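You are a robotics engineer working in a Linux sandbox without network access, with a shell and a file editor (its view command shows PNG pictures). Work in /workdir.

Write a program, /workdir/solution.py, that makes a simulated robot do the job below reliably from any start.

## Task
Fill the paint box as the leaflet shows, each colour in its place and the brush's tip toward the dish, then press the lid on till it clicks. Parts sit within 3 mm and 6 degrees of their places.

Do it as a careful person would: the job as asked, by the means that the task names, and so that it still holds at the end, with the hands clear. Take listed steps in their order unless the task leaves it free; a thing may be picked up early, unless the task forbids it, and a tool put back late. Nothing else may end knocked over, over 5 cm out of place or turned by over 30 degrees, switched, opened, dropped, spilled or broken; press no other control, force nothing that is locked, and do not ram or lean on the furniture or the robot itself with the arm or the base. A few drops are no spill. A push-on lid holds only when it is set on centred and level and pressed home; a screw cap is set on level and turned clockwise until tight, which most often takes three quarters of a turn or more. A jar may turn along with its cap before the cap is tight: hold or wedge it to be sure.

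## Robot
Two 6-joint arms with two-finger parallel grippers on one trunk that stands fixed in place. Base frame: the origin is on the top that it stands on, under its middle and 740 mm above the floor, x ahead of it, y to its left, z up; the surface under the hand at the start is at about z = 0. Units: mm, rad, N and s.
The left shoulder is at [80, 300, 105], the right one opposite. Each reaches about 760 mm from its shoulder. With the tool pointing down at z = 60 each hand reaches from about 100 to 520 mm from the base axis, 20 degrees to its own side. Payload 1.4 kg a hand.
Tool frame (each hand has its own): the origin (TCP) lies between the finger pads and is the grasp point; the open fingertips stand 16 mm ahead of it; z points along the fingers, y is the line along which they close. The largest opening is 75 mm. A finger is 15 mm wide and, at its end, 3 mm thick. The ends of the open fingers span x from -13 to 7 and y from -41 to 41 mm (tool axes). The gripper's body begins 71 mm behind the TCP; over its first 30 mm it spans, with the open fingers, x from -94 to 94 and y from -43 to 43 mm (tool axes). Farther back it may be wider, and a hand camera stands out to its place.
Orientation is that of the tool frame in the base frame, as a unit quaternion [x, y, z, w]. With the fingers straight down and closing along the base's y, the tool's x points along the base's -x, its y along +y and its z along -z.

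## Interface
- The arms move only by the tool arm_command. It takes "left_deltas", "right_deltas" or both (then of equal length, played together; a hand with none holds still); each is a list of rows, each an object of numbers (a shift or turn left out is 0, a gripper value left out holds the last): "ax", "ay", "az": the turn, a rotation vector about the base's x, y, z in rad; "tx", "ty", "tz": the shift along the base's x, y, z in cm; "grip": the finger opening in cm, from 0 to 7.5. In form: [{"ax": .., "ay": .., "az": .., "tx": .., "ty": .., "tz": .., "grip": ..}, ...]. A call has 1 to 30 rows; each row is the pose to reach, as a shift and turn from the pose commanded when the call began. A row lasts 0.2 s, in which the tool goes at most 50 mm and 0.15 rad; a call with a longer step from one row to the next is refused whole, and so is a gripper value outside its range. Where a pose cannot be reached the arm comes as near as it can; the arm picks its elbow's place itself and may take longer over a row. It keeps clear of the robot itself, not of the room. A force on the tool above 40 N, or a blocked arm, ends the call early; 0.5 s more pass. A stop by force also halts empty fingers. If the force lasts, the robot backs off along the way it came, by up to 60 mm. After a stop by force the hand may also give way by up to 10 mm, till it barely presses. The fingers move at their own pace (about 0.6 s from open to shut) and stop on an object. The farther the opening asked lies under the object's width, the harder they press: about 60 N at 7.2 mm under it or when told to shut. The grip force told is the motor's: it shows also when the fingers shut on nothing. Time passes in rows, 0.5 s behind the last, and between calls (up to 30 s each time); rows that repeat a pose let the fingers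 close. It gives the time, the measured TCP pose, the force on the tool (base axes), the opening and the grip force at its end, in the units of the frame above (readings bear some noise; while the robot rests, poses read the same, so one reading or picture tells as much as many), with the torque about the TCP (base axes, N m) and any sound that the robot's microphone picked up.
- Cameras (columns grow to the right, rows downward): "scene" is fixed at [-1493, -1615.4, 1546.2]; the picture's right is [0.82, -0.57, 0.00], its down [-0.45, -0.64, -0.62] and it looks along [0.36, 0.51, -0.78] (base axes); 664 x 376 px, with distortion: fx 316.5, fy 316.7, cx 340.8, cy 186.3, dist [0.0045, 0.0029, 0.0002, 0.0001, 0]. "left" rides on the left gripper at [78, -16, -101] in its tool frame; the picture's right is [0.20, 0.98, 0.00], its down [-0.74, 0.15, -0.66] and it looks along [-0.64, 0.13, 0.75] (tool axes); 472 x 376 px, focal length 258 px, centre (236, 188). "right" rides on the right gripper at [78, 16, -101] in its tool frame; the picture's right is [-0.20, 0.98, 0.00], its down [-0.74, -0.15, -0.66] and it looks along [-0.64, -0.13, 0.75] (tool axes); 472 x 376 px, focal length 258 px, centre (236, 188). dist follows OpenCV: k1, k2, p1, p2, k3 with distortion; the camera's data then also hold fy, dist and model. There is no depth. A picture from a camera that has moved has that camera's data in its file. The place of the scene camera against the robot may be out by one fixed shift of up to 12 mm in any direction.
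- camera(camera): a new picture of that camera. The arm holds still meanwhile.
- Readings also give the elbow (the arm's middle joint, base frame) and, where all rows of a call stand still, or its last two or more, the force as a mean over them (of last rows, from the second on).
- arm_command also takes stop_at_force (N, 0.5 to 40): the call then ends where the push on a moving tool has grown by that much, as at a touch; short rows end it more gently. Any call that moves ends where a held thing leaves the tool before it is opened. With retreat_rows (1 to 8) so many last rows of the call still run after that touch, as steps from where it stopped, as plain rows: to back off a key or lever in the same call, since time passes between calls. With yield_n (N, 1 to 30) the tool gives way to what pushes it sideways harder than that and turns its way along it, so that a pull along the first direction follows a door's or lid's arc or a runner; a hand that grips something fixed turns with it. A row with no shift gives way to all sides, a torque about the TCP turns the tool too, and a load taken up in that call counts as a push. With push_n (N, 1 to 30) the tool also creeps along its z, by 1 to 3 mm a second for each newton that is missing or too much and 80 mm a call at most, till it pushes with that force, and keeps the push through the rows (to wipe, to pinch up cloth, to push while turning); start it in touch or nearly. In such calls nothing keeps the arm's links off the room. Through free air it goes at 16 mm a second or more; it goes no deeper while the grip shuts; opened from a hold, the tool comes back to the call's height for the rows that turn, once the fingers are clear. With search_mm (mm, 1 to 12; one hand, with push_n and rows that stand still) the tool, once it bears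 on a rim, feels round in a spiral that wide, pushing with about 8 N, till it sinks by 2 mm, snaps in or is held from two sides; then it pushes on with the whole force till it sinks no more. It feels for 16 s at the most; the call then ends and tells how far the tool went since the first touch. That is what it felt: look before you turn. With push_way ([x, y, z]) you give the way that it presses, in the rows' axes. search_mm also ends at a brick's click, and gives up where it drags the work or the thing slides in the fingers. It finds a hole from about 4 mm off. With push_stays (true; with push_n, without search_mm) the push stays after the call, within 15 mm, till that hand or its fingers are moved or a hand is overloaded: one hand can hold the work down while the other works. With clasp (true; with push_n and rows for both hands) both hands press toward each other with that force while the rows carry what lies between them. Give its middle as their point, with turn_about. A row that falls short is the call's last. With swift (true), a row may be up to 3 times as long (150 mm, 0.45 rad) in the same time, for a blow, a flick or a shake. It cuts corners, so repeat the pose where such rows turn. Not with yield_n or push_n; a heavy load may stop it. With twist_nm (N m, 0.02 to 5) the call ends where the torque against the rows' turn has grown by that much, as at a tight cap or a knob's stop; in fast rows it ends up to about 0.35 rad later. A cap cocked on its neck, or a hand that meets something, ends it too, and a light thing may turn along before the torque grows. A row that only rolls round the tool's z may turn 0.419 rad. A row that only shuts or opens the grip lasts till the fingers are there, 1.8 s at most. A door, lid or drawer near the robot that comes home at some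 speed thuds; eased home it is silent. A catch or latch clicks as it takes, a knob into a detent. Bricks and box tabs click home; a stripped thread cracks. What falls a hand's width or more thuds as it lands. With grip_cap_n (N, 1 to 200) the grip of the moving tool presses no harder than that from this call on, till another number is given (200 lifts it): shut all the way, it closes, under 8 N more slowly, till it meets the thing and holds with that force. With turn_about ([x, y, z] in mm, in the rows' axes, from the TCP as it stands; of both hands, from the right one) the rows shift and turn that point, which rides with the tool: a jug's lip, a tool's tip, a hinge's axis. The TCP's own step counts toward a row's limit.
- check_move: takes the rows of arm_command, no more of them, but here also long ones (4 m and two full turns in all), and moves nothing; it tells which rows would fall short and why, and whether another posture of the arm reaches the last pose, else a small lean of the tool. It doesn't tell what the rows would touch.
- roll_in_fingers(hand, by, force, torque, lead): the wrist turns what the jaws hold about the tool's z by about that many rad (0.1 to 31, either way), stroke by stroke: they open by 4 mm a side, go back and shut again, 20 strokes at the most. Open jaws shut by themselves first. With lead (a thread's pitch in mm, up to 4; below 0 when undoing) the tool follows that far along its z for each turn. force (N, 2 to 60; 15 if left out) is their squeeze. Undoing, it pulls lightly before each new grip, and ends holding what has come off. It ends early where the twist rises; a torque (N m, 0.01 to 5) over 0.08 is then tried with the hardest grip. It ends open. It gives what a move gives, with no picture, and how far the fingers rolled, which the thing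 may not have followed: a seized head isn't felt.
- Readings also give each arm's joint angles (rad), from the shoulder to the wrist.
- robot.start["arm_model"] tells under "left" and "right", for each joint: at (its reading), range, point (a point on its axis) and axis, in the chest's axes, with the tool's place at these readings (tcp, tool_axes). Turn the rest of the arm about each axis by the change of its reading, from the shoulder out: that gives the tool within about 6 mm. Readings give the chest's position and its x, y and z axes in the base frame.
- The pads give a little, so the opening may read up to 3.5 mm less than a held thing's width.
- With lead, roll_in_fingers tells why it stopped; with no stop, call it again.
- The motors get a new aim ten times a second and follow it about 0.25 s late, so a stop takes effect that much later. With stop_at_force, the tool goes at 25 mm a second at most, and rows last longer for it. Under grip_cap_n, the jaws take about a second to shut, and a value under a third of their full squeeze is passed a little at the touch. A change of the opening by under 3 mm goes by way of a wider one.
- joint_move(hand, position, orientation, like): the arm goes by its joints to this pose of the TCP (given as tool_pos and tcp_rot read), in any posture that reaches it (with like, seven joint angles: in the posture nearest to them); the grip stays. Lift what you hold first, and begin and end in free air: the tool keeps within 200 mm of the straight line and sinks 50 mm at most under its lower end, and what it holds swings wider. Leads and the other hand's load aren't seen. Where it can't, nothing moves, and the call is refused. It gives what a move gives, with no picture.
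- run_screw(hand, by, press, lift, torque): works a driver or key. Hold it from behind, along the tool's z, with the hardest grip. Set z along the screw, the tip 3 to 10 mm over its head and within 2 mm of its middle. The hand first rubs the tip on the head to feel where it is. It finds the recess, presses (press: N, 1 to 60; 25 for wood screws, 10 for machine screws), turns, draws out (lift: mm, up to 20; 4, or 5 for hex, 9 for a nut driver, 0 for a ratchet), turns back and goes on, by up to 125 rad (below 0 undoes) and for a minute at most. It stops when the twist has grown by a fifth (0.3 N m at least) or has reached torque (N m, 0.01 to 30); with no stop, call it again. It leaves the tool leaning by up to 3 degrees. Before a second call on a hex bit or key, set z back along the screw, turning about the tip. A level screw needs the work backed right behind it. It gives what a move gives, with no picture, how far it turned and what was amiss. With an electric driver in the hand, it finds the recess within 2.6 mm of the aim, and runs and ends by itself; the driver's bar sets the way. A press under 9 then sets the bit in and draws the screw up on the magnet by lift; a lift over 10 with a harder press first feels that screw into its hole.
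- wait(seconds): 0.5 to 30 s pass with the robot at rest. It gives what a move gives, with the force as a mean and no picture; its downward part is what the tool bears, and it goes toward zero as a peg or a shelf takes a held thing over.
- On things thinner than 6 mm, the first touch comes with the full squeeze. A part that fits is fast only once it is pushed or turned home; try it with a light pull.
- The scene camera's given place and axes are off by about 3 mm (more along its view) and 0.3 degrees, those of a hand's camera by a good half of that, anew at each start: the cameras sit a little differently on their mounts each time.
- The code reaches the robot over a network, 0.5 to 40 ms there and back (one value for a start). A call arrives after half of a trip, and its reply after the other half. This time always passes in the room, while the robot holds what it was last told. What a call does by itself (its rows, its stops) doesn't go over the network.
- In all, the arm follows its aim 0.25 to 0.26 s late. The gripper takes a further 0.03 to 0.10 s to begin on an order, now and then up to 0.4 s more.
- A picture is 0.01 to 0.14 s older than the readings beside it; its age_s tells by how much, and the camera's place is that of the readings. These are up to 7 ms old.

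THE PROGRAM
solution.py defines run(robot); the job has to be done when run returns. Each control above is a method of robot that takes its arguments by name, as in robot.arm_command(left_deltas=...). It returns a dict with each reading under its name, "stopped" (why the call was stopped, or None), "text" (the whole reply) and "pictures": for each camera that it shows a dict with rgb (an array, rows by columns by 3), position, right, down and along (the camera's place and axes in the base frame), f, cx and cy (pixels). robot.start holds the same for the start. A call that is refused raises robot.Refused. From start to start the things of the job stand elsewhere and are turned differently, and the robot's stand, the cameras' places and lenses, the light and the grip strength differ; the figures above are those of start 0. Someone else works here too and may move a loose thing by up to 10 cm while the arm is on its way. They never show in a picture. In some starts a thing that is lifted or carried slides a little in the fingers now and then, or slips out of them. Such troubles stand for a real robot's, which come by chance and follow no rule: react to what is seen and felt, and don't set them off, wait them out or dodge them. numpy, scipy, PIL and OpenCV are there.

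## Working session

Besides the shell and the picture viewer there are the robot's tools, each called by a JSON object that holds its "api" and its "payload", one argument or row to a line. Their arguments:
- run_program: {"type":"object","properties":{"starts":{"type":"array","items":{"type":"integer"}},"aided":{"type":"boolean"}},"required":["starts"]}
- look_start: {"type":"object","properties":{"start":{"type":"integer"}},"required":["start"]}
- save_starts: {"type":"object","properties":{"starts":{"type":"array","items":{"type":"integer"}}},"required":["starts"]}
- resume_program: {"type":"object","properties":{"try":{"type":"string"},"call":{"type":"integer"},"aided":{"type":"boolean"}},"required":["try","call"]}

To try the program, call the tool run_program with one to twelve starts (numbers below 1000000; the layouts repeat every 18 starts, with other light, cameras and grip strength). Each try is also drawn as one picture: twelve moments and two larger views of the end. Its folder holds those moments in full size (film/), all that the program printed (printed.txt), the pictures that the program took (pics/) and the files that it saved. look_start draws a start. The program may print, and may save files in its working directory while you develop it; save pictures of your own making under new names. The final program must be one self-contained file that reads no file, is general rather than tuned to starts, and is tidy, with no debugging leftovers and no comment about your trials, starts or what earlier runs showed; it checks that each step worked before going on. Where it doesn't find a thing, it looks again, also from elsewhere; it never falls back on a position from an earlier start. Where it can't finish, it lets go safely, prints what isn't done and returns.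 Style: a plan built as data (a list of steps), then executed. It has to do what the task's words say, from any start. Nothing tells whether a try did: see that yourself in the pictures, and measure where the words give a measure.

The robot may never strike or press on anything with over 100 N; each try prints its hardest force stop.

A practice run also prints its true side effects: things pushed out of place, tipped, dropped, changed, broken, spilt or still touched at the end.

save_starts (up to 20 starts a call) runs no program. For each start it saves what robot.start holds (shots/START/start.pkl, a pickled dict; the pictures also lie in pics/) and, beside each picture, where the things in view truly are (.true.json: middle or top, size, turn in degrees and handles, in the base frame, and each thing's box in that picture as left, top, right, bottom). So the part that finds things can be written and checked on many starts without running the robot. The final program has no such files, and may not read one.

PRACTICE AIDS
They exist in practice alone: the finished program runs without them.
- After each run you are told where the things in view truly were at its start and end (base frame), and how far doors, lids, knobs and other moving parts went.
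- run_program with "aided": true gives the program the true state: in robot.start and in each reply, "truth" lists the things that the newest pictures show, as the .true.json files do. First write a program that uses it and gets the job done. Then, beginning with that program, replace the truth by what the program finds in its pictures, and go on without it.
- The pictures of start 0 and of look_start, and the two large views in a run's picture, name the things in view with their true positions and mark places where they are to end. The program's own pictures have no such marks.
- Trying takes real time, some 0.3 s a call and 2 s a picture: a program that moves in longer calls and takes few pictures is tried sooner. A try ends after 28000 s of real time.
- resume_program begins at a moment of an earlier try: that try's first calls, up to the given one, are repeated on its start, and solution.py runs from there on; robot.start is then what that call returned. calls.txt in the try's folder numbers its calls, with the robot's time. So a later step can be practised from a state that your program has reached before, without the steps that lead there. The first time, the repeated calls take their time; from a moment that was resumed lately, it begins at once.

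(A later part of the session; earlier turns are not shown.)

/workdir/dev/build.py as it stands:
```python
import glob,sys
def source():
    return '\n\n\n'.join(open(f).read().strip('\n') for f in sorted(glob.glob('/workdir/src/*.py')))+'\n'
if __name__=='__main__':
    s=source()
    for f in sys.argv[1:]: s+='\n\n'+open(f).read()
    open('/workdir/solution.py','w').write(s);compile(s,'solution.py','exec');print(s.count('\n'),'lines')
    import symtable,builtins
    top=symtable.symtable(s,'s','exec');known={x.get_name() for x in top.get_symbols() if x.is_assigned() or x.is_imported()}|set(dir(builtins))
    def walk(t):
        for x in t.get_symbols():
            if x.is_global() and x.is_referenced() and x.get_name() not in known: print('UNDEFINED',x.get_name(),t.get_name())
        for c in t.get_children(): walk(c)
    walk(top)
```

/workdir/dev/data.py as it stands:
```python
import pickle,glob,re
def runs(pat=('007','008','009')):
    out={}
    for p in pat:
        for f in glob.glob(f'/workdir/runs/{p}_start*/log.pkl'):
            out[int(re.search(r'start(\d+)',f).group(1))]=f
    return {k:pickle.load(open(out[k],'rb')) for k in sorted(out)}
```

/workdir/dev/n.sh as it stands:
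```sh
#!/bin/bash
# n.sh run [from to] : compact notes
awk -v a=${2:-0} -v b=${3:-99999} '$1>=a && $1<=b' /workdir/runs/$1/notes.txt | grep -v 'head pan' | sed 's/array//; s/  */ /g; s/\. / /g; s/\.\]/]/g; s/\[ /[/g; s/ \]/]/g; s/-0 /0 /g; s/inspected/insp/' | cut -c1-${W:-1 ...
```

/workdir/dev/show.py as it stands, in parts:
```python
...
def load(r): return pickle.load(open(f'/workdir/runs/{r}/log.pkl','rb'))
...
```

```bash
cd /workdir && sed -n 255,330p src/g_planner.py; sed -n 1,115p src/h_job.py
```

```text
        postures.sort(key=lambda q: abs(q[5]) - min(self.elbow_room(arm, q, arm.gap), 25) / 10)
        return filter(arm.can_work, postures)

    def room_at(self, arm, q):
        """How much room the hand and its load have in that posture, when passing over the table."""
        T = arm.tool_at(q)
        least = min(self.clearance(arm, T, arm.gap, arm.load), (T @ TIP)[2, 3] - 28,
                    self.elbow_room(arm, q, arm.gap) - 4)
        if not arm.load:
            return least
        underside = carry(T @ arm.load.T, ring(*np.divide(arm.load.kind.size[:2], 2), 0, 25))
        return min(least, self.room(underside, arm.load), underside[:, 2].min() - 15, self.load_room(arm, q))

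    def way(self, arm, goal):
        """Postures that lead to the goal, clear of the robot and with the most room for the hand and its load."""
        def backed_off(q):
            T = arm.tool_at(q)
            out = unit((T[:3, 3] - arm.chain.points[0]) * (1, 1, 0))
            behind = arm.joints_for(pose(80 * unit(out + 2 * X) + 15 * Z) @ T, q)
            return q if behind is None else behind

        def postures(way):
            return [q for a, b in zip([arm.q] + way, way)
                    for q in np.linspace(a, b, int(abs(b - a).max() / 0.12) + 3)[1:]]

        here, there = drawn_in(arm.q), drawn_in(goal)
        ahead = [np.r_[0, here[1:]], np.r_[0, there[1:]]]
        middles = [[], [(here + there) / 2], [here, there], [here, *ahead, there]]
        ways = [[*middle, goal] for middle in middles]
        ways += [[backed_off(arm.q), *middle, backed_off(goal), goal] for middle in middles]
        enough, merits = min(self.room_at(arm, arm.q) - 1, self.room_at(arm, goal) - 1, 10), []
        for way in ways:
            room = min(self.room_at(arm, q) for q in postures(way)) - 1000 * bool(arm.hindrance(arm.commands(way)))
            if room > enough:
                return way
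            merits.append(room - len(merits) / 2)
        return ways[np.argmax(merits)]
# ---------------------------------------------------------------- the skills

# Postures from which a hand camera looks down on the table, and more of them for what these do not show.
LOOKOUTS = [(turn, -0.1, 1.9, 1.25, 0.7, 1.8) for turn in (-1.3, -0.85, -0.4, 0.05, 0.5)] \
    + [(turn, -0.5, 2.1, 1.45, 0.7, 1.3) for turn in (0.0, -0.8)] \
    + [(turn, -0.1, 1.9, 1.3, 2.44, -1.5) for turn in (0.6, -0.1)]
MORE_LOOKOUTS = [(turn, -0.3, 1.95, 1.45, 1.57, roll)
                 for turn in (-1.5, -0.9, -0.3, 0.3, 0.9) for roll in (-1.9, 0, 1.9)] \
    + [(turn, 0.2, 1.5, 1.45, 1.57, 0) for turn in (-1.2, -0.6, 0, 0.6, 1.1)]
CROSSWISE = np.pi / 2, -np.pi / 2
TRIES = 25
DITHERS = 0, 0.8, -0.8, 0  # shifts of the aim along the line of sight, in which the eye is least sure


class Worker:
    def __init__(self, robot):
        belief = Belief()
        self.robot, self.world = robot, World(belief)
        self.arms = left, right = Arm(robot, belief, "left"), Arm(robot, belief, "right")
        left.other, right.other = right, left
        self.planner = Planner(self.world, self.arms)
        self.things, self.box, self.done = self.world.things, self.world.things["box"], set()
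        self.home = None  # where the box was found
        self.carriage = None  # the latest one that was begun
        self.misses = Counter()  # how often the fingers have shut past a thing
        self.allowances = defaultdict(lambda: 0 * Z)  # corrections of the aim, from where a part came to lie

    @property
    def laden(self):
        """The arm that holds something, if any."""
        return next((arm for arm in self.arms if arm.load), None)

    @property
    def clicked(self):
        return any(arm.clicked for arm in self.arms)

    # ---- getting about

    def travel(self, arm, goal, opening=None):
        """Takes the arm to a posture in free air, with the other arm out of the way."""
        if not arm.other.parked:
            arm.other.move(self.planner.way(arm.other, PARK), rest=0)
        arm.move(self.planner.way(arm, np.array(arm.reached(goal))), opening)

    def rise(self, arm):
        """Lifts the hand straight up, clear of all that lies on the table."""
        T = arm.tool.pose()
        missing = HOVER + 7 - (T @ TIP)[2, 3]
        if missing > 8:
            heights = np.linspace(0, missing, 4)[1:]
            arm.move([arm.reached(self.planner.hover(arm, T, height)) for height in heights], pace=8)

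    # ---- looking

    def snap(self, arm):
        return View(self.robot.camera(camera=arm.side)["pictures"][arm.side], arm)

    def look(self, arm):
        return self.world.take_in(self.snap(arm))

    def confirm(self, arm, thing):
        """Looks, and makes sure that the thing, or something in it, is about where it was, and so is the load."""
        view, load = self.snap(arm), arm.load
        held = load and load.T
        seen = self.world.take_in(view)
        if not any(other.within(thing) for other in seen):
            self.spot(thing, view)
            raise Setback(f"the {thing.name} is not where it was")
        if load and load not in seen and self.world.match(view, load):
            arm.grasp = replace(arm.grasp, exact=False)
        if load and (not arm.grasp.exact or abs(offset(held, load.T)[4]) * load.kind.size[0] > 12):
            raise Setback(f"the {load.name} has slid in the fingers")

    def spot(self, thing, view):
        """Searches a picture for a thing that has been moved."""
        before = thing.pose()
        if self.world.rediscover(thing, view) and thing is self.box:
            self.home = thing.pose() @ inverse(before) @ self.home if before[:2, 3].any() else thing.pose()
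        return thing.known

    def survey(self):
        for arm in self.arms:
            self.world.sight_fingers(View(self.robot.start["pictures"][arm.side], arm))
        views = []
        for arm in self.arms[::-1]:
            for lookout in LOOKOUTS:
                self.travel(arm, lookout, 0 if arm.gap > 5 else None)
                views.append(self.snap(arm))
            self.world.sight_fingers(views[-len(LOOKOUTS)])
        now = [(arm.q, arm.linkage.play) for arm in self.arms]
        self.world.calibrate(views)
        for thing in self.things.values():
            if thing.kind is not REST:
                self.world.discover(thing, views)
        for arm, joints in zip(self.arms, now):
            arm.place(*joints)
        self.home = self.box.pose()

    def search(self, thing):
        """Looks for a thing from one lookout after another, first around the place where it last was."""
        cells = grid(*(np.arange(*ends, 20) for ends in AREA.T), [10])
        chances = np.exp(-(norm(cells - thing.pose()[:3, 3]) / 90) ** 2) * thing.pose()[:2, 3].any() + 1e-3
        lookouts = [(arm, q, arm.would_see(q, cells)) for arm in self.arms for q in np.array(LOOKOUTS + MORE_LOOKOUTS)
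                    if self.planner.room_at(arm, q) > 5]
        for _ in range(min(len(lookouts), 24)):
            arm, q, sight = lookouts.pop(np.argmax([chances @ sight for _, _, sight in lookouts]))
            if arm.can_work(q):
                self.travel(arm, q, 0 if arm.gap > 5 and not arm.load else None)
                view = self.snap(arm)
                self.world.take_in(view)
                if self.spot(thing, view):
                    return
                chances *= 1 - 0.7 * sight
        raise Defeat(f"the {thing.name} is nowhere to be seen")
```

```bash
cd /workdir && ls; ls tries | tail -8; ls tries/* | tail -30; cat dev/sum.sh; cat dev/short.py dev/full.py; cat dev/tplan.py
```

```text
dev
pics
runs
shots
solution.py
src
start0
#!/bin/bash
# sum.sh NNN : setbacks etc. of all starts of a run
for r in /workdir/runs/$1_start*; do r=$(basename $r); echo "== $r pecks $(grep -c aimed /workdir/runs/$r/notes.txt) relays $(grep -c RELAY /workdir/runs/$r/notes.txt)"; W=${W:-120} /workdir/dev/n.sh $r | awk '/SETBACK/{if(p ~ /insp|down/)print p} /SETBACK|REVIEWED|REPLY|REFUSED|Error|search |missing \[./{print} {p=$0}' | sed 's/SETBACK the/!/; s/does not lie flat in its place/notflat/; s/is not where it was/gone/'; done
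PLAN[:] = PLAN[:3]
_Worker = Worker
def Worker(robot):
    w = _Worker(robot); cur = spy(w); cur['step'] = PLAN[0]; survey = w.survey; recover = w.recover; inspect = w.inspect
    def s(): survey(); note('missing', [n for n in w.things if not w.things[n].known])
    def r():
        e = sys.exc_info()[1]
        if e: note('SETBACK', e)
        recover()
    def i(arm, st): cur['step'] = st; inspect(arm, st)
    w.survey = s; w.recover = r; w.inspect = i
    class Done(set):
        def add(s, st):
            set.add(s, st); n = next((x for x in PLAN if x not in s and x.seat), None)
            if n: cur['step'] = n
            if st.skill.__name__ == 'review':
                E = {x.part: trel(x.part, 'box') for x in s if x.seat}
                top = dict(rail=14, brush=15, dish=18)
                bad = {n: e for n, e in E.items() if e is not None and (abs(e[5] - top.get(n, 20)) > 1.1 or n in ORDER and abs(e[0] + 17.5 - SLOTS[ORDER.index(n)]) > 2.5)}
                note('REVIEWED', bad)
    w.done = Done()
    return w
import sys
run = recorded(run)
# offline: cheapest pickups per part from the true layouts (no self-collision check)
import sys;sys.path.insert(0,'/workdir/dev')
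from show import *
LAY=pickle.load(open('/workdir/dev/lay.pkl','rb'));d=load('013_start1')
class R: start=d['start']
def world(s):
    w=Worker(R);L=LAY[s]
    for a in w.arms: a.hindrance=lambda *q:""
    for n,t in w.things.items():
        k=TRUE.get(n,'brush rest')
        if k in L: t.T=tpose(L[k]);t.known=True
    return w
def one(s):
    w=world(s);txt=f"{s} box {w.box.T[:2,3].round()} {np.degrees(yaw_of(w.box.T)):.0f}:"
    for st in PLAN:
        t=w.things[st.part]
        if st.skill is not Worker.put_in: continue
        if not t.known: txt+=f' ?{t.name}';continue
        try:
            c=w.planner.fetch(t,st.seats(w.things));r=w.planner.opening(c.arm,t,c.grasp)[0]
            if c.cost>2.5 or r>1: txt+=f" {t.name}({t.T[0,3]:.0f},{t.T[1,3]:.0f},{t.T[2,3]:.0f}) {c.arm.side[0]}{'' if len(c.stops)>1 else '*'} {c.cost:.1f}/g{c.grasp.cost:.1f}/r{r:.1f};"
            elif len(c.stops)==1: txt+=' *'
        except Setback as e: txt+=f' [{e}]'
        t.assume(w.things[st.holder],flat(*st.seat),np.ones(6))
    return txt
if __name__=='__main__': print('\n'.join(pmap(one,range(18))))ls: cannot access 'tries': No such file or directory
ls: cannot access 'tries/*': No such file or directory
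```

```bash
cd /workdir && ls runs | tail -14; ls runs/030_start1009; cat dev/rec.py | head -150; cat dev/n.sh
```

```text
029_start63
029_start64
029_start67
029_start81
030_start1008
030_start1009
030_start1010
030_start1011
030_start1012
030_start1013
031_start1008
031_start108
031_start72
031_start90
calls.txt
film
film.png
pics
printed.txt
solution.py
# ---- dev recorder
import sys, pickle, time, traceback
LOG = []
TRUTH = {}
TRUE = {'leaflet':'paint box leaflet','lid':'paint box lid','box':'paint box','rail':'pan rail','brush':'paint brush','dish':'mixing dish',**{p:p+' paint pan' for p in PAINTS}}
np.set_printoptions(precision=2, suppress=True, linewidth=200)
NOTES = open('notes.txt', 'w')
def note(*a):
    print(len(LOG), *[np.round(x, 2) if isinstance(x, float) else x for x in a], file=NOTES, flush=True)
def tpose(n):
    t = TRUTH[TRUE[n]]; return flat(*t['centre'][:2], t['foot_top_z'][0], np.radians(t['yaw']))
def trel(n, m):
    if TRUE[n] not in TRUTH or TRUE[m] not in TRUTH: return None
    T = inverse(tpose(m)) @ tpose(n); t = TRUTH[TRUE[n]]
    return np.r_[T[:3, 3], np.degrees(wrap(yaw_of(T), np.pi)), t['tilt'], t['foot_top_z'][1]].round(1)
class Rec:
    def __init__(s, r):
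        s.r = r; s.start = r.start; s.Refused = r.Refused
    def __getattr__(s, name):
        def f(**kw):
            try: o = getattr(s.r, name)(**kw)
            except s.Refused as e: note('REFUSED', name, e); raise
            for t in o.get('truth') or []: TRUTH[t['name']] = t
            fr = sys._getframe(1); who = []
            while fr and fr.f_code.co_name != 'carry_out':
                if len(fr.f_code.co_name) > 2 and fr.f_code.co_name not in ('play', 'put_in', 'bring'): who.append(fr.f_code.co_name)
                fr = fr.f_back
            LOG.append(dict(name=name, kw=kw, o=o, who='<'.join(who[:3])))
            if name == 'arm_command':
                ex = [l for l in o['text'].split('\n') if not l.startswith(('left_', 'right_', 'chest', 'clock', 'left joints', 'right joints', 'stops so far', 'head'))]
                if ex or o['stopped']: note('REPLY', o['stopped'], ex)
            return o
        return f
def recorded(body):
    def run(robot):
        t0 = time.process_time()
        try: body(Rec(robot))
        except Exception: traceback.print_exc(); note(traceback.format_exc())
        print('calls', len(LOG), 'pics', sum(l['name'] == 'camera' for l in LOG), 'cpu', round(time.process_time() - t0))
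        pickle.dump(dict(log=LOG, start=robot.start), open('log.pkl', 'wb'))
    return run
def spy(w):
    seen = {}; cur = {}
    def wrapm(o, name, after=None, before=None):
        g = getattr(o, name)
        def f(*a, **k):
            if before: before(*a)
            r = None
            try: r = g(*a, **k); return r
            finally:
                if after: after(r, *a)
        setattr(o, name, f)
    def state(r, arm):
        e = [l for l in LOG if l['name'] == 'camera'][-1]
        e['state'] = dict(side=arm.side, gap=arm.gap, mount=arm.camera.T, cam=arm.camera.pose(), need=[cur['step'].part] if cur else [], load=arm.load and arm.load.name, seen=dict(seen), poses={t.name: t.pose() for t in w.world.others()})
    def rel():
        st = cur['step']; t = w.things[st.part]
        return six(min((offset(s, t.pose()) for s in st.seats(w.things)), key=lambda o: abs(o[5]))).round(1)
    def kit(): return ''.join({True: n[0].upper(), False: n[0], None: '-'}[seen.get(n)] for n in ('box', 'rail', cur['step'].part))
    def looked(r, arm):
        state(r, arm)
        if cur.pop('down', 0): note('  down', kit(), rel(), 'F', arm.reply[arm.side + '_wrist_force'][2], trel(cur['step'].part, 'box'))
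    wrapm(w.world, 'follow', lambda r, v, t: seen.__setitem__(t.name, None if r is None else False))
    wrapm(w, 'snap', state, lambda arm: seen.clear())
    wrapm(w.world, 'take_in', lambda r, v: (seen.update({t.name: True for t in r or []}), looked(r, v.hand)))
    wrapm(w, 'search', lambda r, t: note('search', t.name, t.known, t.pose()[:3, 3].round(), TRUTH.get(TRUE[t.name], {}).get('centre')), lambda t: note('searching', t.name))
    wrapm(w, 'seize', None, lambda t, c: note('pick', t.name, c.arm.side, 'direct' if len(c.stops) > 1 else 'RELAY', 'cost', round(c.cost, 1), 'grasp', round(c.grasp.cost, 1), c.grasp.width, c.opening, t.pose()[:3, 3].round()))
    wrapm(w, 'line_up', lambda r, arm, rim: (note('  aimed', kit(), rel()), cur.__setitem__('down', 1)))
    wrapm(w, 'inspect', lambda r, arm, st: note('  inspected', kit(), cur.pop('rel', None), trel(st.part, 'box')))
    wrapm(w, 'lift_of', lambda r, st: st is cur.get('step') and cur.__setitem__('rel', (round(float(r), 1), rel())))
    wrapm(w, 'set_aside', lambda r, arm, *a: note('aside', w.things[cur['step'].part].pose()[:3, 3].round()))
    return cur
def six(v): return np.r_[v[:3], np.degrees(v[3:])]
#!/bin/bash
# n.sh run [from to] : compact notes
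awk -v a=${2:-0} -v b=${3:-99999} '$1>=a && $1<=b' /workdir/runs/$1/notes.txt | grep -v 'head pan' | sed 's/array//; s/  */ /g; s/\. / /g; s/\.\]/]/g; s/\[ /[/g; s/ \]/]/g; s/-0 /0 /g; s/inspected/insp/' | cut -c1-${W:-150}
```

View /workdir/runs/030_start1009/film.png

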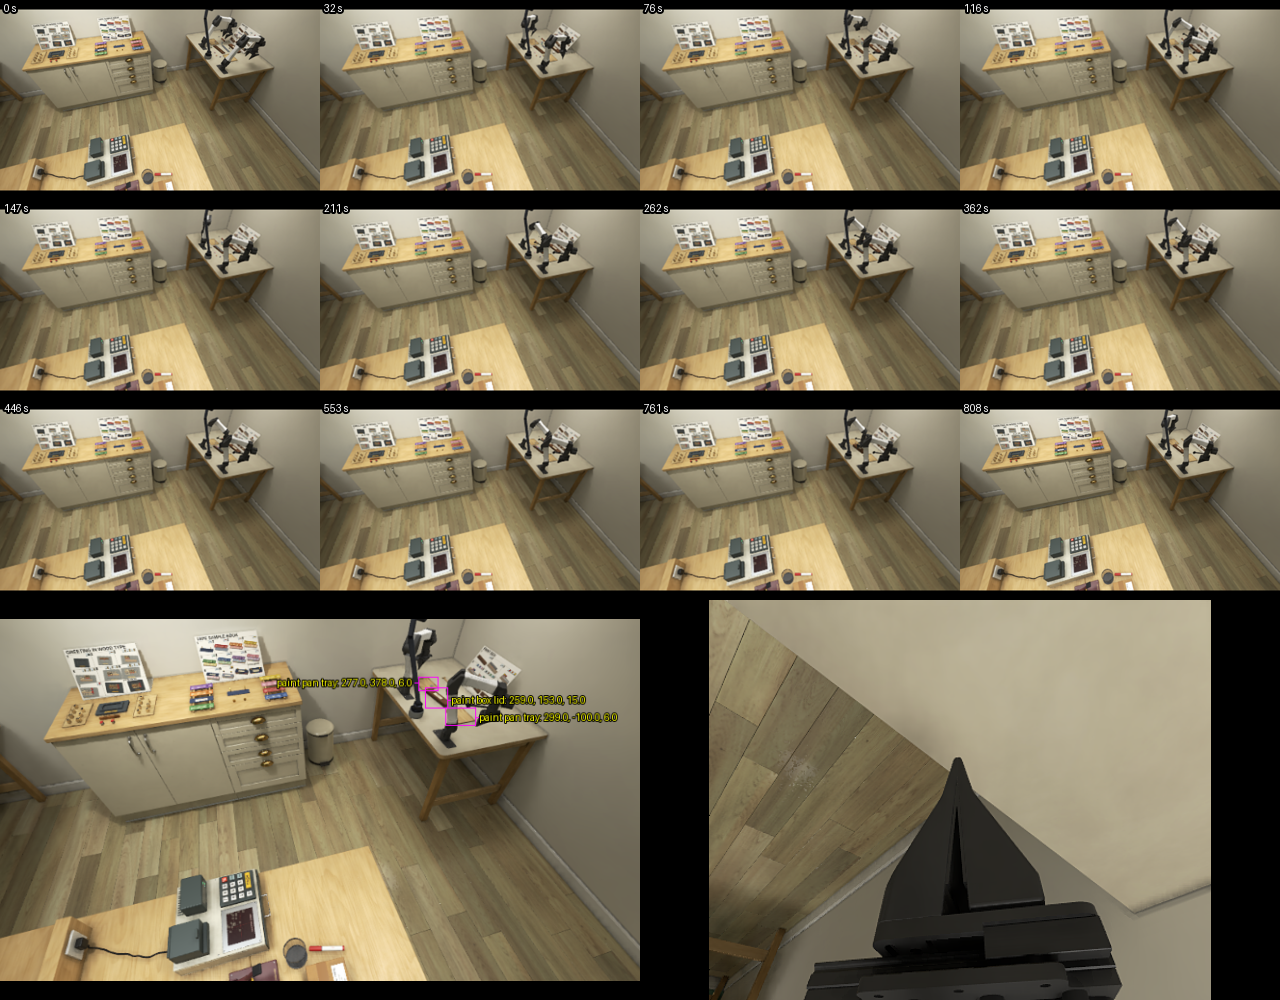

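```bash
cd /workdir && for r in 1008 72 90 108; do echo == $r; dev/n.sh 031_start$r | grep -E "pick|SETBACK|REPLY|aside" ; done; ls runs/030_start1009/film runs/030_start1009/pics | head -30; ls runs/030_start1009/pics | wc -l
```

```text
== 1008
71 pick rail left direct cost 0.0 grasp 0.0 26 42.0 [369 116 0]
138 pick yellow right RELAY cost 13.0 grasp 6.2 16 38.56 [131 304 0]
145 REPLY None ['right hand out of reach, approached as far as the arm can: row 2 (row 2: the arm would meet the other arm; short by 5.0 mm and 0.0 ra
146 SETBACK the right arm was stopped on its way
151 pick yellow left RELAY cost 13.9 grasp 5.2 19 40.72 [130 306 0]
177 aside [327 230 0]
182 pick yellow left direct cost 0.0 grasp 0.0 19 35.0 [327 230 0]
== 72
71 pick rail left direct cost 0.0 grasp 0.0 26 42.0 [369 117 -0]
148 pick yellow left RELAY cost 14.4 grasp 7.5 16 30.61 [128 306 0]
161 SETBACK the left hand came down on something
167 pick yellow left RELAY cost 14.0 grasp 5.2 19 40.72 [129 306 0]
192 aside [327 235 0]
197 pick yellow left direct cost 0.0 grasp 0.0 19 35.0 [327 235 0]
== 90
71 pick rail left direct cost 0.0 grasp 0.0 26 42.0 [369 116 -0]
140 pick yellow left RELAY cost 13.3 grasp 7.5 16 30.61 [129 306 0]
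155 SETBACK the yellow is not between the fingers
161 pick yellow left RELAY cost 13.5 grasp 5.2 19 40.72 [130 306 0]
175 SETBACK the left hand came down on something
181 pick yellow left RELAY cost 18.2 grasp 7.5 19 32.77 [126 302 1]
190 SETBACK the left hand came down on something
196 pick yellow left RELAY cost 21.3 grasp 6.2 19 29.72 [125 301 2]
206 SETBACK the left hand came down on something
212 pick yellow left RELAY cost 21.7 grasp 7.5 16 30.61 [126 301 2]
222 SETBACK the left hand came down on something
228 pick yellow left RELAY cost 25.2 grasp 5.2 19 40.72 [125 302 1]
241 SETBACK the left hand came down on something
247 pick yellow left RELAY cost 26.6 grasp 5.9 16 27.3 [125 302 1]
264 SETBACK the yellow is not between the fingers
270 pick yellow left RELAY cost 28.5 grasp 7.5 19 32.77 [125 301 2]
279 SETBACK the left hand came down on something
285 pick yellow right RELAY cost 28.3 grasp 4.5 16 33.26 [119 296 2]
321 aside [136 80 0]
326 pick yellow left direct cost 2.5 grasp 0.0 19 35.0 [136 80 0]
342 REPLY stopped in row 15 (left hand): the held thing left the tool; the commanded pose is now the measured one ['stopped in row 15 (left hand): the
342 SETBACK the left arm was stopped on its way
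353 pick yellow right direct cost 3.7 grasp 0.7 19 35.0 [137 63 0]
382 REPLY None ['right hand out of reach, approached as far as the arm can: row 2 (row 2: joint 4 at its end (1 is at the shoulder); short by 4.0 mm a
382 SETBACK the right arm was stopped on its way
390 pick yellow left direct cost 4.2 grasp 0.7 19 35.0 [137 64 0]
== 108
71 pick rail left direct cost 0.0 grasp 0.0 26 42.0 [369 117 -0]
123 pick yellow right RELAY cost 14.3 grasp 6.2 16 38.56 [130 304 0]
130 REPLY None ['right hand out of reach, approached as far as the arm can: row 2 (row 2: the arm would meet the other arm; short by 13.0 mm and 0.017
131 SETBACK the right arm was stopped on its way
136 pick yellow left RELAY cost 13.9 grasp 5.2 19 40.72 [130 306 0]
162 aside [329 237 0]
167 pick yellow left direct cost 0.0 grasp 0.0 19 35.0 [329 237 0]
runs/030_start1009/film:
00_0s.png
01_32s.png
02_76s.png
03_116s.png
04_147s.png
05_211s.png
06_262s.png
07_362s.png
08_446s.png
09_553s.png
10_761s.png
11_808s.png

runs/030_start1009/pics:
000_left.json
000_left.png
000_right.json
000_right.png
000_scene.json
000_scene.png
007_right.json
007_right.png
010_right.json
010_right.png
014_right.json
014_right.png
017_right.json
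017_right.png
020_right.json
320
```

```bash
cd /workdir && cat dev/show.py dev/calls.py dev/replay.py; python3 dev/calls.py 031_start90 140 197
```

```text
# show.py run idx... : crops of logged pictures (nearest at or before idx) with believed outlines; env K scale, FULL=1
import sys;sys.path.insert(0,'/workdir/dev')
from lib import *
def load(r): return pickle.load(open(f'/workdir/runs/{r}/log.pkl','rb'))
def restore(d,i):
    while 'state' not in d['log'][i]: i-=1
    e=d['log'][i];s=e['state'];B=Belief();h=Hand(B,d['start'],s['side']);W=World(B);h.gap=s['gap'];h.camera.T=s['mount'];h.tool.T=inverse(h.linkage.T)@s['cam']@inverse(s['mount'])
    B.P*=0;h.place=lambda *a:None
    for n,T in s['poses'].items(): W.things[n].assume(None,T,[.5,.5,.5,.01,.01,.01]);W.things[n].known=True
    if s.get('load'): W.things[s['load']].attach(h.tool)
    return i,s,W,View(e['o']['pictures'][s['side']],h)
if __name__=='__main__':
    ims=[];lab=[];full=os.environ.get('FULL');k=int(os.environ.get('K',1 if full else 3))
    for a in sys.argv[1:]:
        if '_' in a: d=load(a);continue
        i,s,W,v=restore(d,min(int(a),len(d['log']))-1);im=overlay(W,v,k,None if not os.environ.get('RAW') else [])
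        ims.append(im if full else im[130*k:300*k,155*k:317*k]);lab.append(f"{i+1} "+' '.join(f"{n}:{s['seen'].get(n)}" for n in s['need']))
        for n in s['need']:
            t=W.things[n];f=W.match(v,t) if t.known else None
            if not s['seen'].get(n): print(i+1,n,s['seen'].get(n),f and (round(f.share,2),round(f.extent,2),W.paint_of(v,f.T),offset(t.seen_from(v.hand.camera)[0],f.T)))
    cv2.imwrite('/tmp/a.png',montage(ims,min(len(ims),1950//ims[0].shape[1]),lab))
import sys;sys.path.insert(0,'/workdir/dev')
from show import *
d=load(sys.argv[1]);a,b=int(sys.argv[2]),int(sys.argv[3])
for i in range(a-1,min(b,len(d['log']))):
    e=d['log'][i];o=e['o']
    if e['name']=='check_move': continue
    k='right' if 'right_deltas' in e['kw'] else 'left';tr={t['name']:t for t in o.get('truth') or []}
    print(i+1,e.get('who',e['name'][:3]).split('<')[0],len(e['kw'].get(k+'_deltas',[])),*([o.get(k+'_tool_pos'),o.get(k+'_wrist_force'),o.get(k+'_finger_gap')] if e['name']!='camera' else []),*[(l['centre'],l['yaw'],l['foot_top_z'],l['tilt']) for n in sys.argv[4:] if (l:=tr.get(TRUE[n]))])
# replay.py RUN [last call]: runs the run's own solution.py (with the spy) on its logged replies
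import sys,os,pickle
run=sys.argv[1];os.chdir("/workdir/runs/"+run)
d=pickle.load(open('log.pkl','rb'))
src=open('solution.py').read()
if '_Worker' not in src: src=src.replace('run = recorded(run)',open('/workdir/dev/full.py').read())
os.chdir("/tmp")
class R:
    start=d['start'];it=iter(d['log'])
    class Refused(Exception): pass
    def __getattr__(s,n):
        def f(**kw):
            e=next(s.it);assert e['name']==n,(e['name'],n);return e['o']
        return f
if os.environ.get("PATCH"): src+="\n"+open(os.environ["PATCH"]).read()
import types
m=types.ModuleType('sol');sys.modules['sol']=m;exec(compile(src,'sol','exec'),m.__dict__);m.run(R())
142 move 17 [171.4, 309.6, 63.7] [-0.1, -0.4, 1.4] 31.3
143 snap 0
144 move 8 [147.3, 306.6, 33.8] [2.2, -0.7, -0.7] 31.3
145 snap 0
146 nudge 4 [145.8, 305.7, 29.6] [0.1, 0.8, 0.8] 31.3
147 nudge 4 [144.7, 305.9, 27.1] [0.7, 0.5, 1.8] 31.3
148 nudge 4 [144.9, 305.8, 20.5] [1.3, 0.1, 2.5] 31.3
149 nudge 4 [144.9, 305.7, 20.3] [2.2, 0.9, 7.0] 30.8
150 nudge 4 [144.9, 305.7, 20.3] [2.1, 0.9, 5.9] 30.8
151 nudge 4 [145.1, 306.2, 20.2] [1.9, -0.7, 5.5] 30.7
152 nudge 4 [145.1, 306.2, 20.3] [0.9, -1.6, 4.9] 30.8
153 snap 0
154 grip 3 [144.0, 306.8, 21.3] [0.2, -0.5, 2.8] 10.0
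155 grip 3 [145.4, 306.1, 20.5] [2.1, -0.1, 4.7] 30.6
156 recover 3 [145.2, 306.1, 20.7] [0.9, 0.7, 3.5] 30.8
157 move 13 [169.1, 307.7, 60.3] [0.5, -1.1, -2.1] 30.9
158 recover 3 [188.5, -389.1, 142.7] [0.5, -0.3, -0.3] 0.0
164 move 24 [162.7, 312.4, 68.2] [0.6, -1.1, 1.1] 40.9
165 snap 0
166 move 8 [136.4, 304.2, 38.3] [1.1, 1.4, 0.0] 40.9
167 snap 0
168 nudge 4 [134.3, 306.3, 32.8] [-0.2, 0.7, 0.7] 40.9
169 nudge 4 [133.2, 305.5, 33.8] [-0.6, 0.3, 0.5] 40.9
170 nudge 4 [135.1, 306.2, 25.2] [-0.7, -0.6, 2.3] 40.9
171 nudge 4 [135.4, 305.8, 25.4] [2.5, 2.5, 7.1] 40.6
172 nudge 4 [135.6, 305.8, 25.5] [2.7, 2.5, 7.4] 40.6
173 nudge 4 [135.9, 306.2, 25.6] [3.4, 2.6, 7.9] 40.6
174 nudge 4 [136.1, 306.3, 25.9] [1.1, 0.7, 10.3] 40.6
175 nudge 4 [136.0, 306.3, 28.0] [1.2, 0.9, 11.7] 40.6
176 recover 3 [136.2, 306.2, 28.4] [0.6, 0.1, 5.9] 40.6
177 move 14 [165.8, 306.6, 65.5] [-1.4, -0.6, -0.3] 41.1
178 recover 3 [188.3, -389.1, 142.7] [0.3, -0.5, -0.8] 0.0
183 move 6 [169.9, 302.9, 70.6] [-0.8, -0.1, -1.0] 33.0
184 snap 0
185 move 8 [138.0, 303.3, 39.7] [2.8, -0.5, -0.3] 34.4
186 snap 0
187 nudge 4 [135.3, 303.7, 34.3] [0.6, -0.4, 1.1] 34.4
188 nudge 4 [135.9, 303.6, 27.5] [1.2, -1.3, 4.5] 34.4
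189 nudge 4 [136.0, 303.4, 27.8] [0.4, -0.1, 10.8] 34.4
190 nudge 4 [135.8, 303.5, 28.7] [1.2, 0.1, 12.1] 34.2
191 recover 3 [135.6, 303.5, 29.5] [1.5, -0.1, 5.5] 34.4
192 move 14 [165.8, 303.1, 66.3] [-2.3, 0.2, -0.6] 34.9
193 recover 3 [188.2, -389.1, 142.8] [0.6, -1.1, 0.5] 0.0
```

```bash
cd /workdir && K=2 python3 dev/show.py 031_start90 143 145 153 165 167 184 186 && cp /tmp/a.png /tmp/b.png; python3 dev/calls.py 031_start108 136 160; grep -n "truth" dev/rec.py | head -3; cat runs/031_start90/printed.txt | tail -5
```

```text
138 move 30 [340.3, -301.7, 162.8] [2.2, 0.4, 0.9] 38.8
139 move 9 [191.9, -387.8, 144.2] [1.5, 0.8, 1.5] 38.8
141 move 10 [173.1, 313.1, 67.4] [-0.2, -0.1, 0.9] 40.5
142 snap 0
143 move 8 [138.6, 310.7, 37.7] [2.4, -0.2, 0.2] 40.5
144 snap 0
145 nudge 4 [135.3, 312.1, 33.4] [-0.2, 0.0, 0.6] 40.5
146 nudge 4 [137.4, 313.5, 25.9] [0.3, -1.7, 1.1] 40.5
147 nudge 4 [136.3, 313.1, 24.8] [-0.1, 0.3, 5.0] 40.2
148 snap 0
149 grip 3 [135.7, 312.6, 24.6] [0.7, -0.2, 2.3] 18.2
150 move 14 [170.1, 313.8, 67.5] [-2.7, -0.3, 0.0] 18.2
154 move 11 [332.3, 234.3, 69.0] [-2.6, 0.2, -0.2] 18.0
155 snap 0
156 move 11 [331.2, 233.8, 26.9] [0.5, 1.2, 1.4] 18.0
157 lower 6 [330.5, 233.6, 25.4] [0.0, 1.7, 5.1] 18.0
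158 lower 3 [330.1, 232.9, 25.2] [-0.6, 2.1, 6.6] 18.0
159 lower 6 [330.1, 232.8, 26.4] [3.2, 0.9, 0.1] 18.0
160 grip 3 [330.0, 232.8, 26.4] [2.8, 0.3, 0.8] 28.9
23:            for t in o.get('truth') or []: TRUTH[t['name']] = t
The paint box is filled and its lid has clicked shut.
calls 446 pics 74 cpu 49
```

View /tmp/b.png

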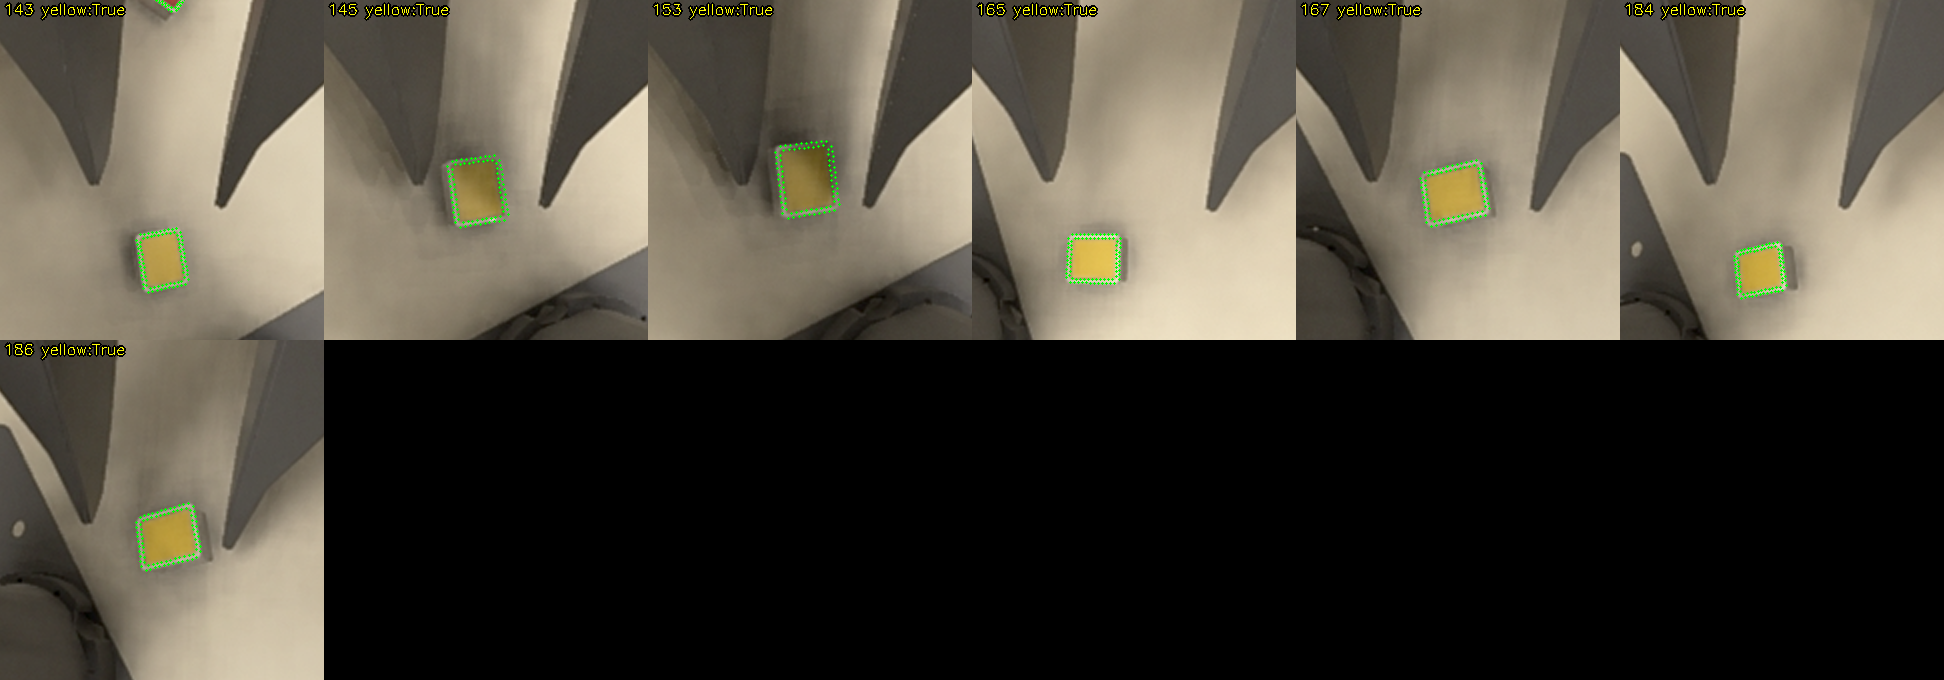

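```bash
cd /workdir && cat dev/lib.py | head -30; cat > /tmp/st.py <<'E'
import pickle,glob,numpy as np,collections
S=collections.defaultdict(list)
for f in sorted(glob.glob('/workdir/runs/02[89]_start*/log.pkl')):
    d=pickle.load(open(f,'rb'));m=collections.defaultdict(list)
    for e in d['log']:
        w=e.get('who','')
        if w.startswith('nudge'):
            k='right' if 'right_deltas' in e['kw'] else 'left'
            m[w].append(e['o'][k+'_wrist_force'][2])
    print(f.split('/')[3],{w.split('<')[-1]:(len(v),sum(x>5 for x in v),sum(x>6 for x in v),max(v)) for w,v in m.items()})
E
python3 /tmp/st.py
```

```text
import os;os.environ['OMP_NUM_THREADS']='1';os.environ['OPENBLAS_NUM_THREADS']='1'
import sys,time;sys.path.insert(0,'/workdir/dev')
import build
_s=build.source();_f=f'/tmp/sol_{os.getpid()}.py';open(_f,'w').write(_s);exec(compile(_s,_f,'exec'))
from data import *
from mont import montage,plot
cv2.setNumThreads(1)
np.set_printoptions(precision=2,suppress=True,linewidth=180)
TRUE={'leaflet':'paint box leaflet','lid':'paint box lid','box':'paint box','rail':'pan rail','one tray':'paint pan tray','other tray':'paint pan trayR','brush':'paint brush','dish':'mixing dish',**{p:p+' paint pan' for p in PAINTS}}
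def tpose(t): return flat(*t['centre'][:2],t['foot_top_z'][0],np.radians(t['yaw']))
def tname(t): return t['name']+('R' if 'tray' in t['name'] and t['centre'][1]<150 else '')
def replay(d,tags=None):
    """belief, world, hands, start views, generator of (entry, view)"""
    B=Belief();H={s:Hand(B,d['start'],s) for s in('left','right')};W=World(B)
    S=[View(d['start']['pictures'][s],H[s]) for s in H]
    def gen():
        n=0
        for e in d['log']:
            for m in d['mov'][n:e['nmov']]: H[m['side']].read(m['read'])
            n=e['nmov']
            if tags is None or e['tag'] in tags: yield e,View(e['pic'],H[e['side']])
    return B,W,H,S,gen()
def canvas(v,k=2,g=.7):
    return cv2.resize((255*(v.rgb[...,::-1]/255)**g).astype(np.uint8),None,fx=k,fy=k,interpolation=cv2.INTER_CUBIC)
def dots(im,px,c,k=2,r=1):
    for p in px: cv2.circle(im,tuple(((p+.5)*k-.5).round().astype(int).tolist()),r,c,-1)
def pmap(f,xs):
    import multiprocessing as mp
    with mp.get_context('fork').Pool(2) as p: return p.map(f,xs,1)
def overlay(W,v,k=1,names=None):
028_start54 {'seize': (66, 0, 0, 1.8), 'approach': (27, 0, 0, 1.9), 'line_up': (101, 0, 0, 1.8)}
028_start55 {'seize': (66, 0, 0, 1.6), 'approach': (23, 0, 0, 1.6), 'line_up': (91, 0, 0, 1.7)}
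028_start56 {'seize': (80, 0, 0, 3.0), 'approach': (23, 0, 0, 1.2), 'line_up': (123, 0, 0, 1.9)}
028_start57 {'seize': (92, 0, 0, 4.8), 'approach': (27, 0, 0, 1.0), 'line_up': (116, 0, 0, 3.8)}
028_start60 {'seize': (98, 5, 3, 7.1), 'line_up': (113, 0, 0, 2.6), 'approach': (25, 0, 0, 1.6)}
028_start63 {'seize': (67, 0, 0, 2.1), 'approach': (24, 0, 0, 1.4), 'line_up': (139, 0, 0, 1.6)}
028_start68 {'seize': (102, 24, 23, 8.6), 'approach': (40, 0, 0, 1.7), 'line_up': (220, 0, 0, 1.6)}
028_start70 {'seize': (67, 0, 0, 2.1), 'approach': (25, 0, 0, 1.7), 'line_up': (131, 0, 0, 2.0)}
029_start58 {'seize': (74, 0, 0, 1.9), 'approach': (33, 0, 0, 1.2), 'line_up': (131, 0, 0, 2.7)}
029_start59 {'seize': (78, 0, 0, 1.7), 'approach': (26, 0, 0, 1.1), 'line_up': (84, 0, 0, 1.4)}
029_start61 {'seize': (74, 0, 0, 3.4), 'approach': (34, 0, 0, 1.3), 'line_up': (136, 0, 0, 2.4)}
029_start62 {'seize': (65, 0, 0, 2.9), 'approach': (30, 0, 0, 0.9), 'line_up': (142, 0, 0, 2.4)}
029_start63 {'seize': (58, 0, 0, 2.5), 'approach': (23, 0, 0, 1.4), 'line_up': (86, 0, 0, 1.7)}
029_start64 {'seize': (65, 0, 0, 2.0), 'approach': (30, 0, 0, 2.0), 'line_up': (116, 0, 0, 2.1)}
029_start67 {'seize': (101, 0, 0, 1.7), 'approach': (16, 0, 0, 1.5), 'line_up': (149, 0, 0, 1.6)}
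029_start81 {'seize': (83, 0, 0, 1.7), 'approach': (28, 0, 0, 1.9), 'line_up': (113, 0, 0, 1.9)}
```

```bash
cd /workdir && cat > /tmp/st.py <<'E'
import pickle,glob,numpy as np,collections
for f in sorted(glob.glob('/workdir/runs/02[689]_start*/log.pkl')):
    d=pickle.load(open(f,'rb'));L=[]
    for i,e in enumerate(d['log']):
        w=e.get('who','')
        if w.startswith('nudge'):
            k='right' if 'right_deltas' in e['kw'] else 'left'
            if e['o'][k+'_wrist_force'][2]>4: L.append(i+1)
    if L: print(f.split('/')[3],L)
E
python3 /tmp/st.py; dev/n.sh 028_start68 | grep -E "pick|SETB" | tail -22
```

```text
028_start57 [280, 748]
028_start60 [459, 460, 461, 462, 463]
028_start68 [705, 706, 707, 708, 709, 710, 711, 712, 713, 714, 715, 716, 737, 738, 739, 740, 741, 742, 743, 744, 745, 746, 747, 748, 857]
71 pick rail right direct cost 0.0 grasp 0.0 26 42.0 [381 41 0]
78 SETBACK the rail is not where it was
92 pick rail left direct cost 0.5 grasp 0.0 26 42.0 [369 88 0]
143 pick yellow left direct cost 1.6 grasp 1.5 19 35.0 [482 205 -0]
181 pick orange right RELAY cost 2.4 grasp 1.6 19 28.0 [370 -231 -0]
215 pick orange left direct cost 0.0 grasp 0.0 19 35.0 [160 -3 0]
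268 pick red left direct cost 0.0 grasp 0.0 19 35.0 [178 137 0]
314 pick pink right direct cost 0.7 grasp 0.7 19 35.0 [359 -84 0]
393 pick purple left direct cost 0.0 grasp 0.0 19 35.0 [227 62 0]
452 pick blue left direct cost 0.0 grasp 0.0 19 35.0 [226 -50 0]
502 pick teal left direct cost 0.0 grasp 0.0 19 35.0 [180 90 0]
546 pick green right direct cost 0.0 grasp 0.0 19 35.0 [404 -145 0]
643 pick brown right direct cost 0.0 grasp 0.0 19 35.0 [353 -366 0]
695 pick black left direct cost 3.0 grasp 0.0 19 24.0 [366 215 -0]
719 SETBACK the black is not between the fingers
727 pick black left direct cost 4.5 grasp 0.0 19 24.0 [366 215 -0]
783 pick brush left direct cost 1.3 grasp 0.0 9 25.0 [445 309 9]
826 SETBACK the brush does not go into its place
847 pick brush right direct cost 2.3 grasp 0.7 9 25.0 [159 6 0]
897 pick dish right direct cost 0.9 grasp 0.7 40 56.0 [465 -172 -0]
996 pick lid left direct cost 0.7 grasp 0.7 56 72.0 [462 45 -0]
```

```bash
cd /workdir && python3 dev/calls.py 028_start68 700 720 black | cut -c1-130;  python3 dev/calls.py 028_start68 746 752 black| cut -c1-130; python3 dev/calls.py 028_start60 455 466; dev/n.sh 028_start60 440 470;  K=2 python3 dev/show.py 028_start68 702 717 749 028_start60 464
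```

```text
700 snap 0 ([362.0, 214.0, 6.0], 162.0, [0.0, 11.0], 0)
701 move 7 [361.1, 217.5, 33.1] [0.0, -0.9, 0.2] 23.7 ([362.0, 214.0, 6.0], 162.0, [0.0, 11.0], 0)
702 snap 0 ([362.0, 214.0, 6.0], 162.0, [0.0, 11.0], 0)
703 nudge 4 [363.9, 216.3, 27.8] [-0.1, 0.1, 0.6] 23.7 ([362.0, 214.0, 6.0], 162.0, [0.0, 11.0], 0)
704 nudge 4 [362.0, 215.8, 28.2] [-0.3, -0.8, -0.2] 23.7 ([362.0, 214.0, 6.0], 162.0, [0.0, 11.0], 0)
705 nudge 4 [362.5, 216.1, 26.0] [-1.4, 0.3, 6.2] 23.7 ([362.0, 214.0, 6.0], 162.0, [0.0, 11.0], 0)
706 nudge 4 [362.5, 216.1, 26.0] [-1.8, 0.3, 5.3] 23.7 ([362.0, 214.0, 6.0], 162.0, [0.0, 11.0], 0)
707 nudge 4 [362.4, 215.8, 25.9] [-1.8, 0.5, 7.0] 23.7 ([362.0, 214.0, 6.0], 162.0, [0.0, 11.0], 0)
708 nudge 4 [362.5, 216.1, 25.9] [-1.7, 0.2, 7.2] 23.7 ([362.0, 214.0, 6.0], 162.0, [0.0, 11.0], 0)
709 nudge 4 [362.5, 216.1, 25.8] [-2.3, 0.1, 7.2] 23.7 ([362.0, 214.0, 6.0], 162.0, [0.0, 11.0], 0)
710 nudge 4 [362.5, 216.2, 25.8] [-1.4, -0.1, 8.0] 23.7 ([362.0, 214.0, 6.0], 162.0, [0.0, 11.0], 0)
711 nudge 4 [362.4, 215.9, 25.8] [-2.2, 0.6, 7.3] 23.7 ([362.0, 214.0, 6.0], 162.0, [0.0, 11.0], 0)
712 nudge 4 [362.5, 216.1, 25.8] [-1.9, 0.1, 6.6] 23.7 ([362.0, 214.0, 6.0], 162.0, [0.0, 11.0], 0)
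713 nudge 4 [362.5, 216.1, 25.8] [-1.0, 0.8, 7.7] 23.7 ([362.0, 214.0, 6.0], 162.0, [0.0, 11.0], 0)
714 nudge 4 [362.1, 216.0, 25.9] [0.3, -0.5, 6.5] 23.7 ([362.0, 214.0, 6.0], 162.0, [0.0, 11.0], 0)
715 nudge 4 [362.1, 216.3, 25.9] [-0.1, 0.6, 6.8] 23.7 ([362.0, 214.0, 6.0], 162.0, [0.0, 11.0], 0)
716 nudge 4 [362.0, 216.3, 25.9] [-0.9, 0.0, 7.8] 23.7 ([362.0, 214.0, 6.0], 162.0, [0.0, 11.0], 0)
717 snap 0 ([362.0, 214.0, 6.0], 162.0, [0.0, 11.0], 0)
718 grip 3 [362.2, 218.4, 26.4] [-1.0, 0.4, 8.1] 13.7 ([362.0, 215.0, 6.0], 163.0, [0.0, 13.0], 6)
719 grip 3 [362.0, 217.7, 26.4] [-1.3, 0.8, 7.3] 24.1 ([361.0, 211.0, 9.0], 163.0, [-1.0, 19.0], 35)
720 recover 3 [361.6, 217.5, 26.9] [0.5, -0.3, 4.2] 24.1 ([361.0, 211.0, 9.0], 163.0, [-1.0, 19.0], 36)
746 nudge 4 [365.0, 218.1, 26.2] [-1.7, 0.5, 8.4] 23.9 ([362.0, 216.0, 6.0], 163.0, [0.0, 11.0], 0)
747 nudge 4 [364.9, 217.9, 26.1] [-0.7, -0.3, 8.1] 23.9 ([362.0, 216.0, 6.0], 163.0, [0.0, 11.0], 0)
748 nudge 4 [364.9, 218.0, 26.1] [-0.3, -0.2, 8.6] 23.9 ([362.0, 216.0, 6.0], 163.0, [0.0, 11.0], 0)
749 snap 0 ([362.0, 216.0, 6.0], 163.0, [0.0, 11.0], 0)
750 grip 3 [364.6, 219.0, 24.9] [-1.3, 1.0, 7.1] 18.1 ([363.0, 218.0, 5.0], 162.0, [0.0, 11.0], 0)
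751 move 12 [363.1, 218.4, 66.4] [0.7, 0.4, -1.8] 18.1 ([362.0, 217.0, 46.0], 162.0, [40.0, 51.0], 0)
455 snap 0
456 move 7 [130.1, 389.6, 32.5] [-0.8, 1.0, 1.2] 41.3
457 snap 0
458 nudge 4 [132.6, 390.1, 27.1] [0.3, 0.6, 1.7] 41.3
459 nudge 4 [132.6, 390.6, 20.5] [0.0, -0.8, 5.3] 40.8
460 nudge 4 [132.6, 390.6, 20.4] [1.0, 0.2, 6.7] 40.8
461 nudge 4 [132.4, 390.7, 20.5] [0.4, -0.2, 5.6] 40.8
462 nudge 4 [132.5, 390.6, 20.5] [1.8, -0.4, 7.1] 40.8
463 nudge 4 [132.5, 390.6, 20.5] [1.9, -0.4, 6.6] 40.8
464 snap 0
465 grip 3 [130.8, 390.6, 20.3] [0.3, -0.5, 3.6] 18.1
466 move 12 [132.4, 390.7, 61.4] [0.7, -0.5, -0.8] 18.1
441 down BR- [0.2 -0.1 0.3 -1.6 1.4 0.2] F 6.1 [-27 7 9 0 2 21]
449 insp BRP (0.5, ([0.1, -0.3, 0.4, -0.3, -0.6, -0.1])) [-28 7 9 0 0 20]
452 pick blue left RELAY cost 6.0 grasp 5.2 19 40.72 [118 391 0]
```

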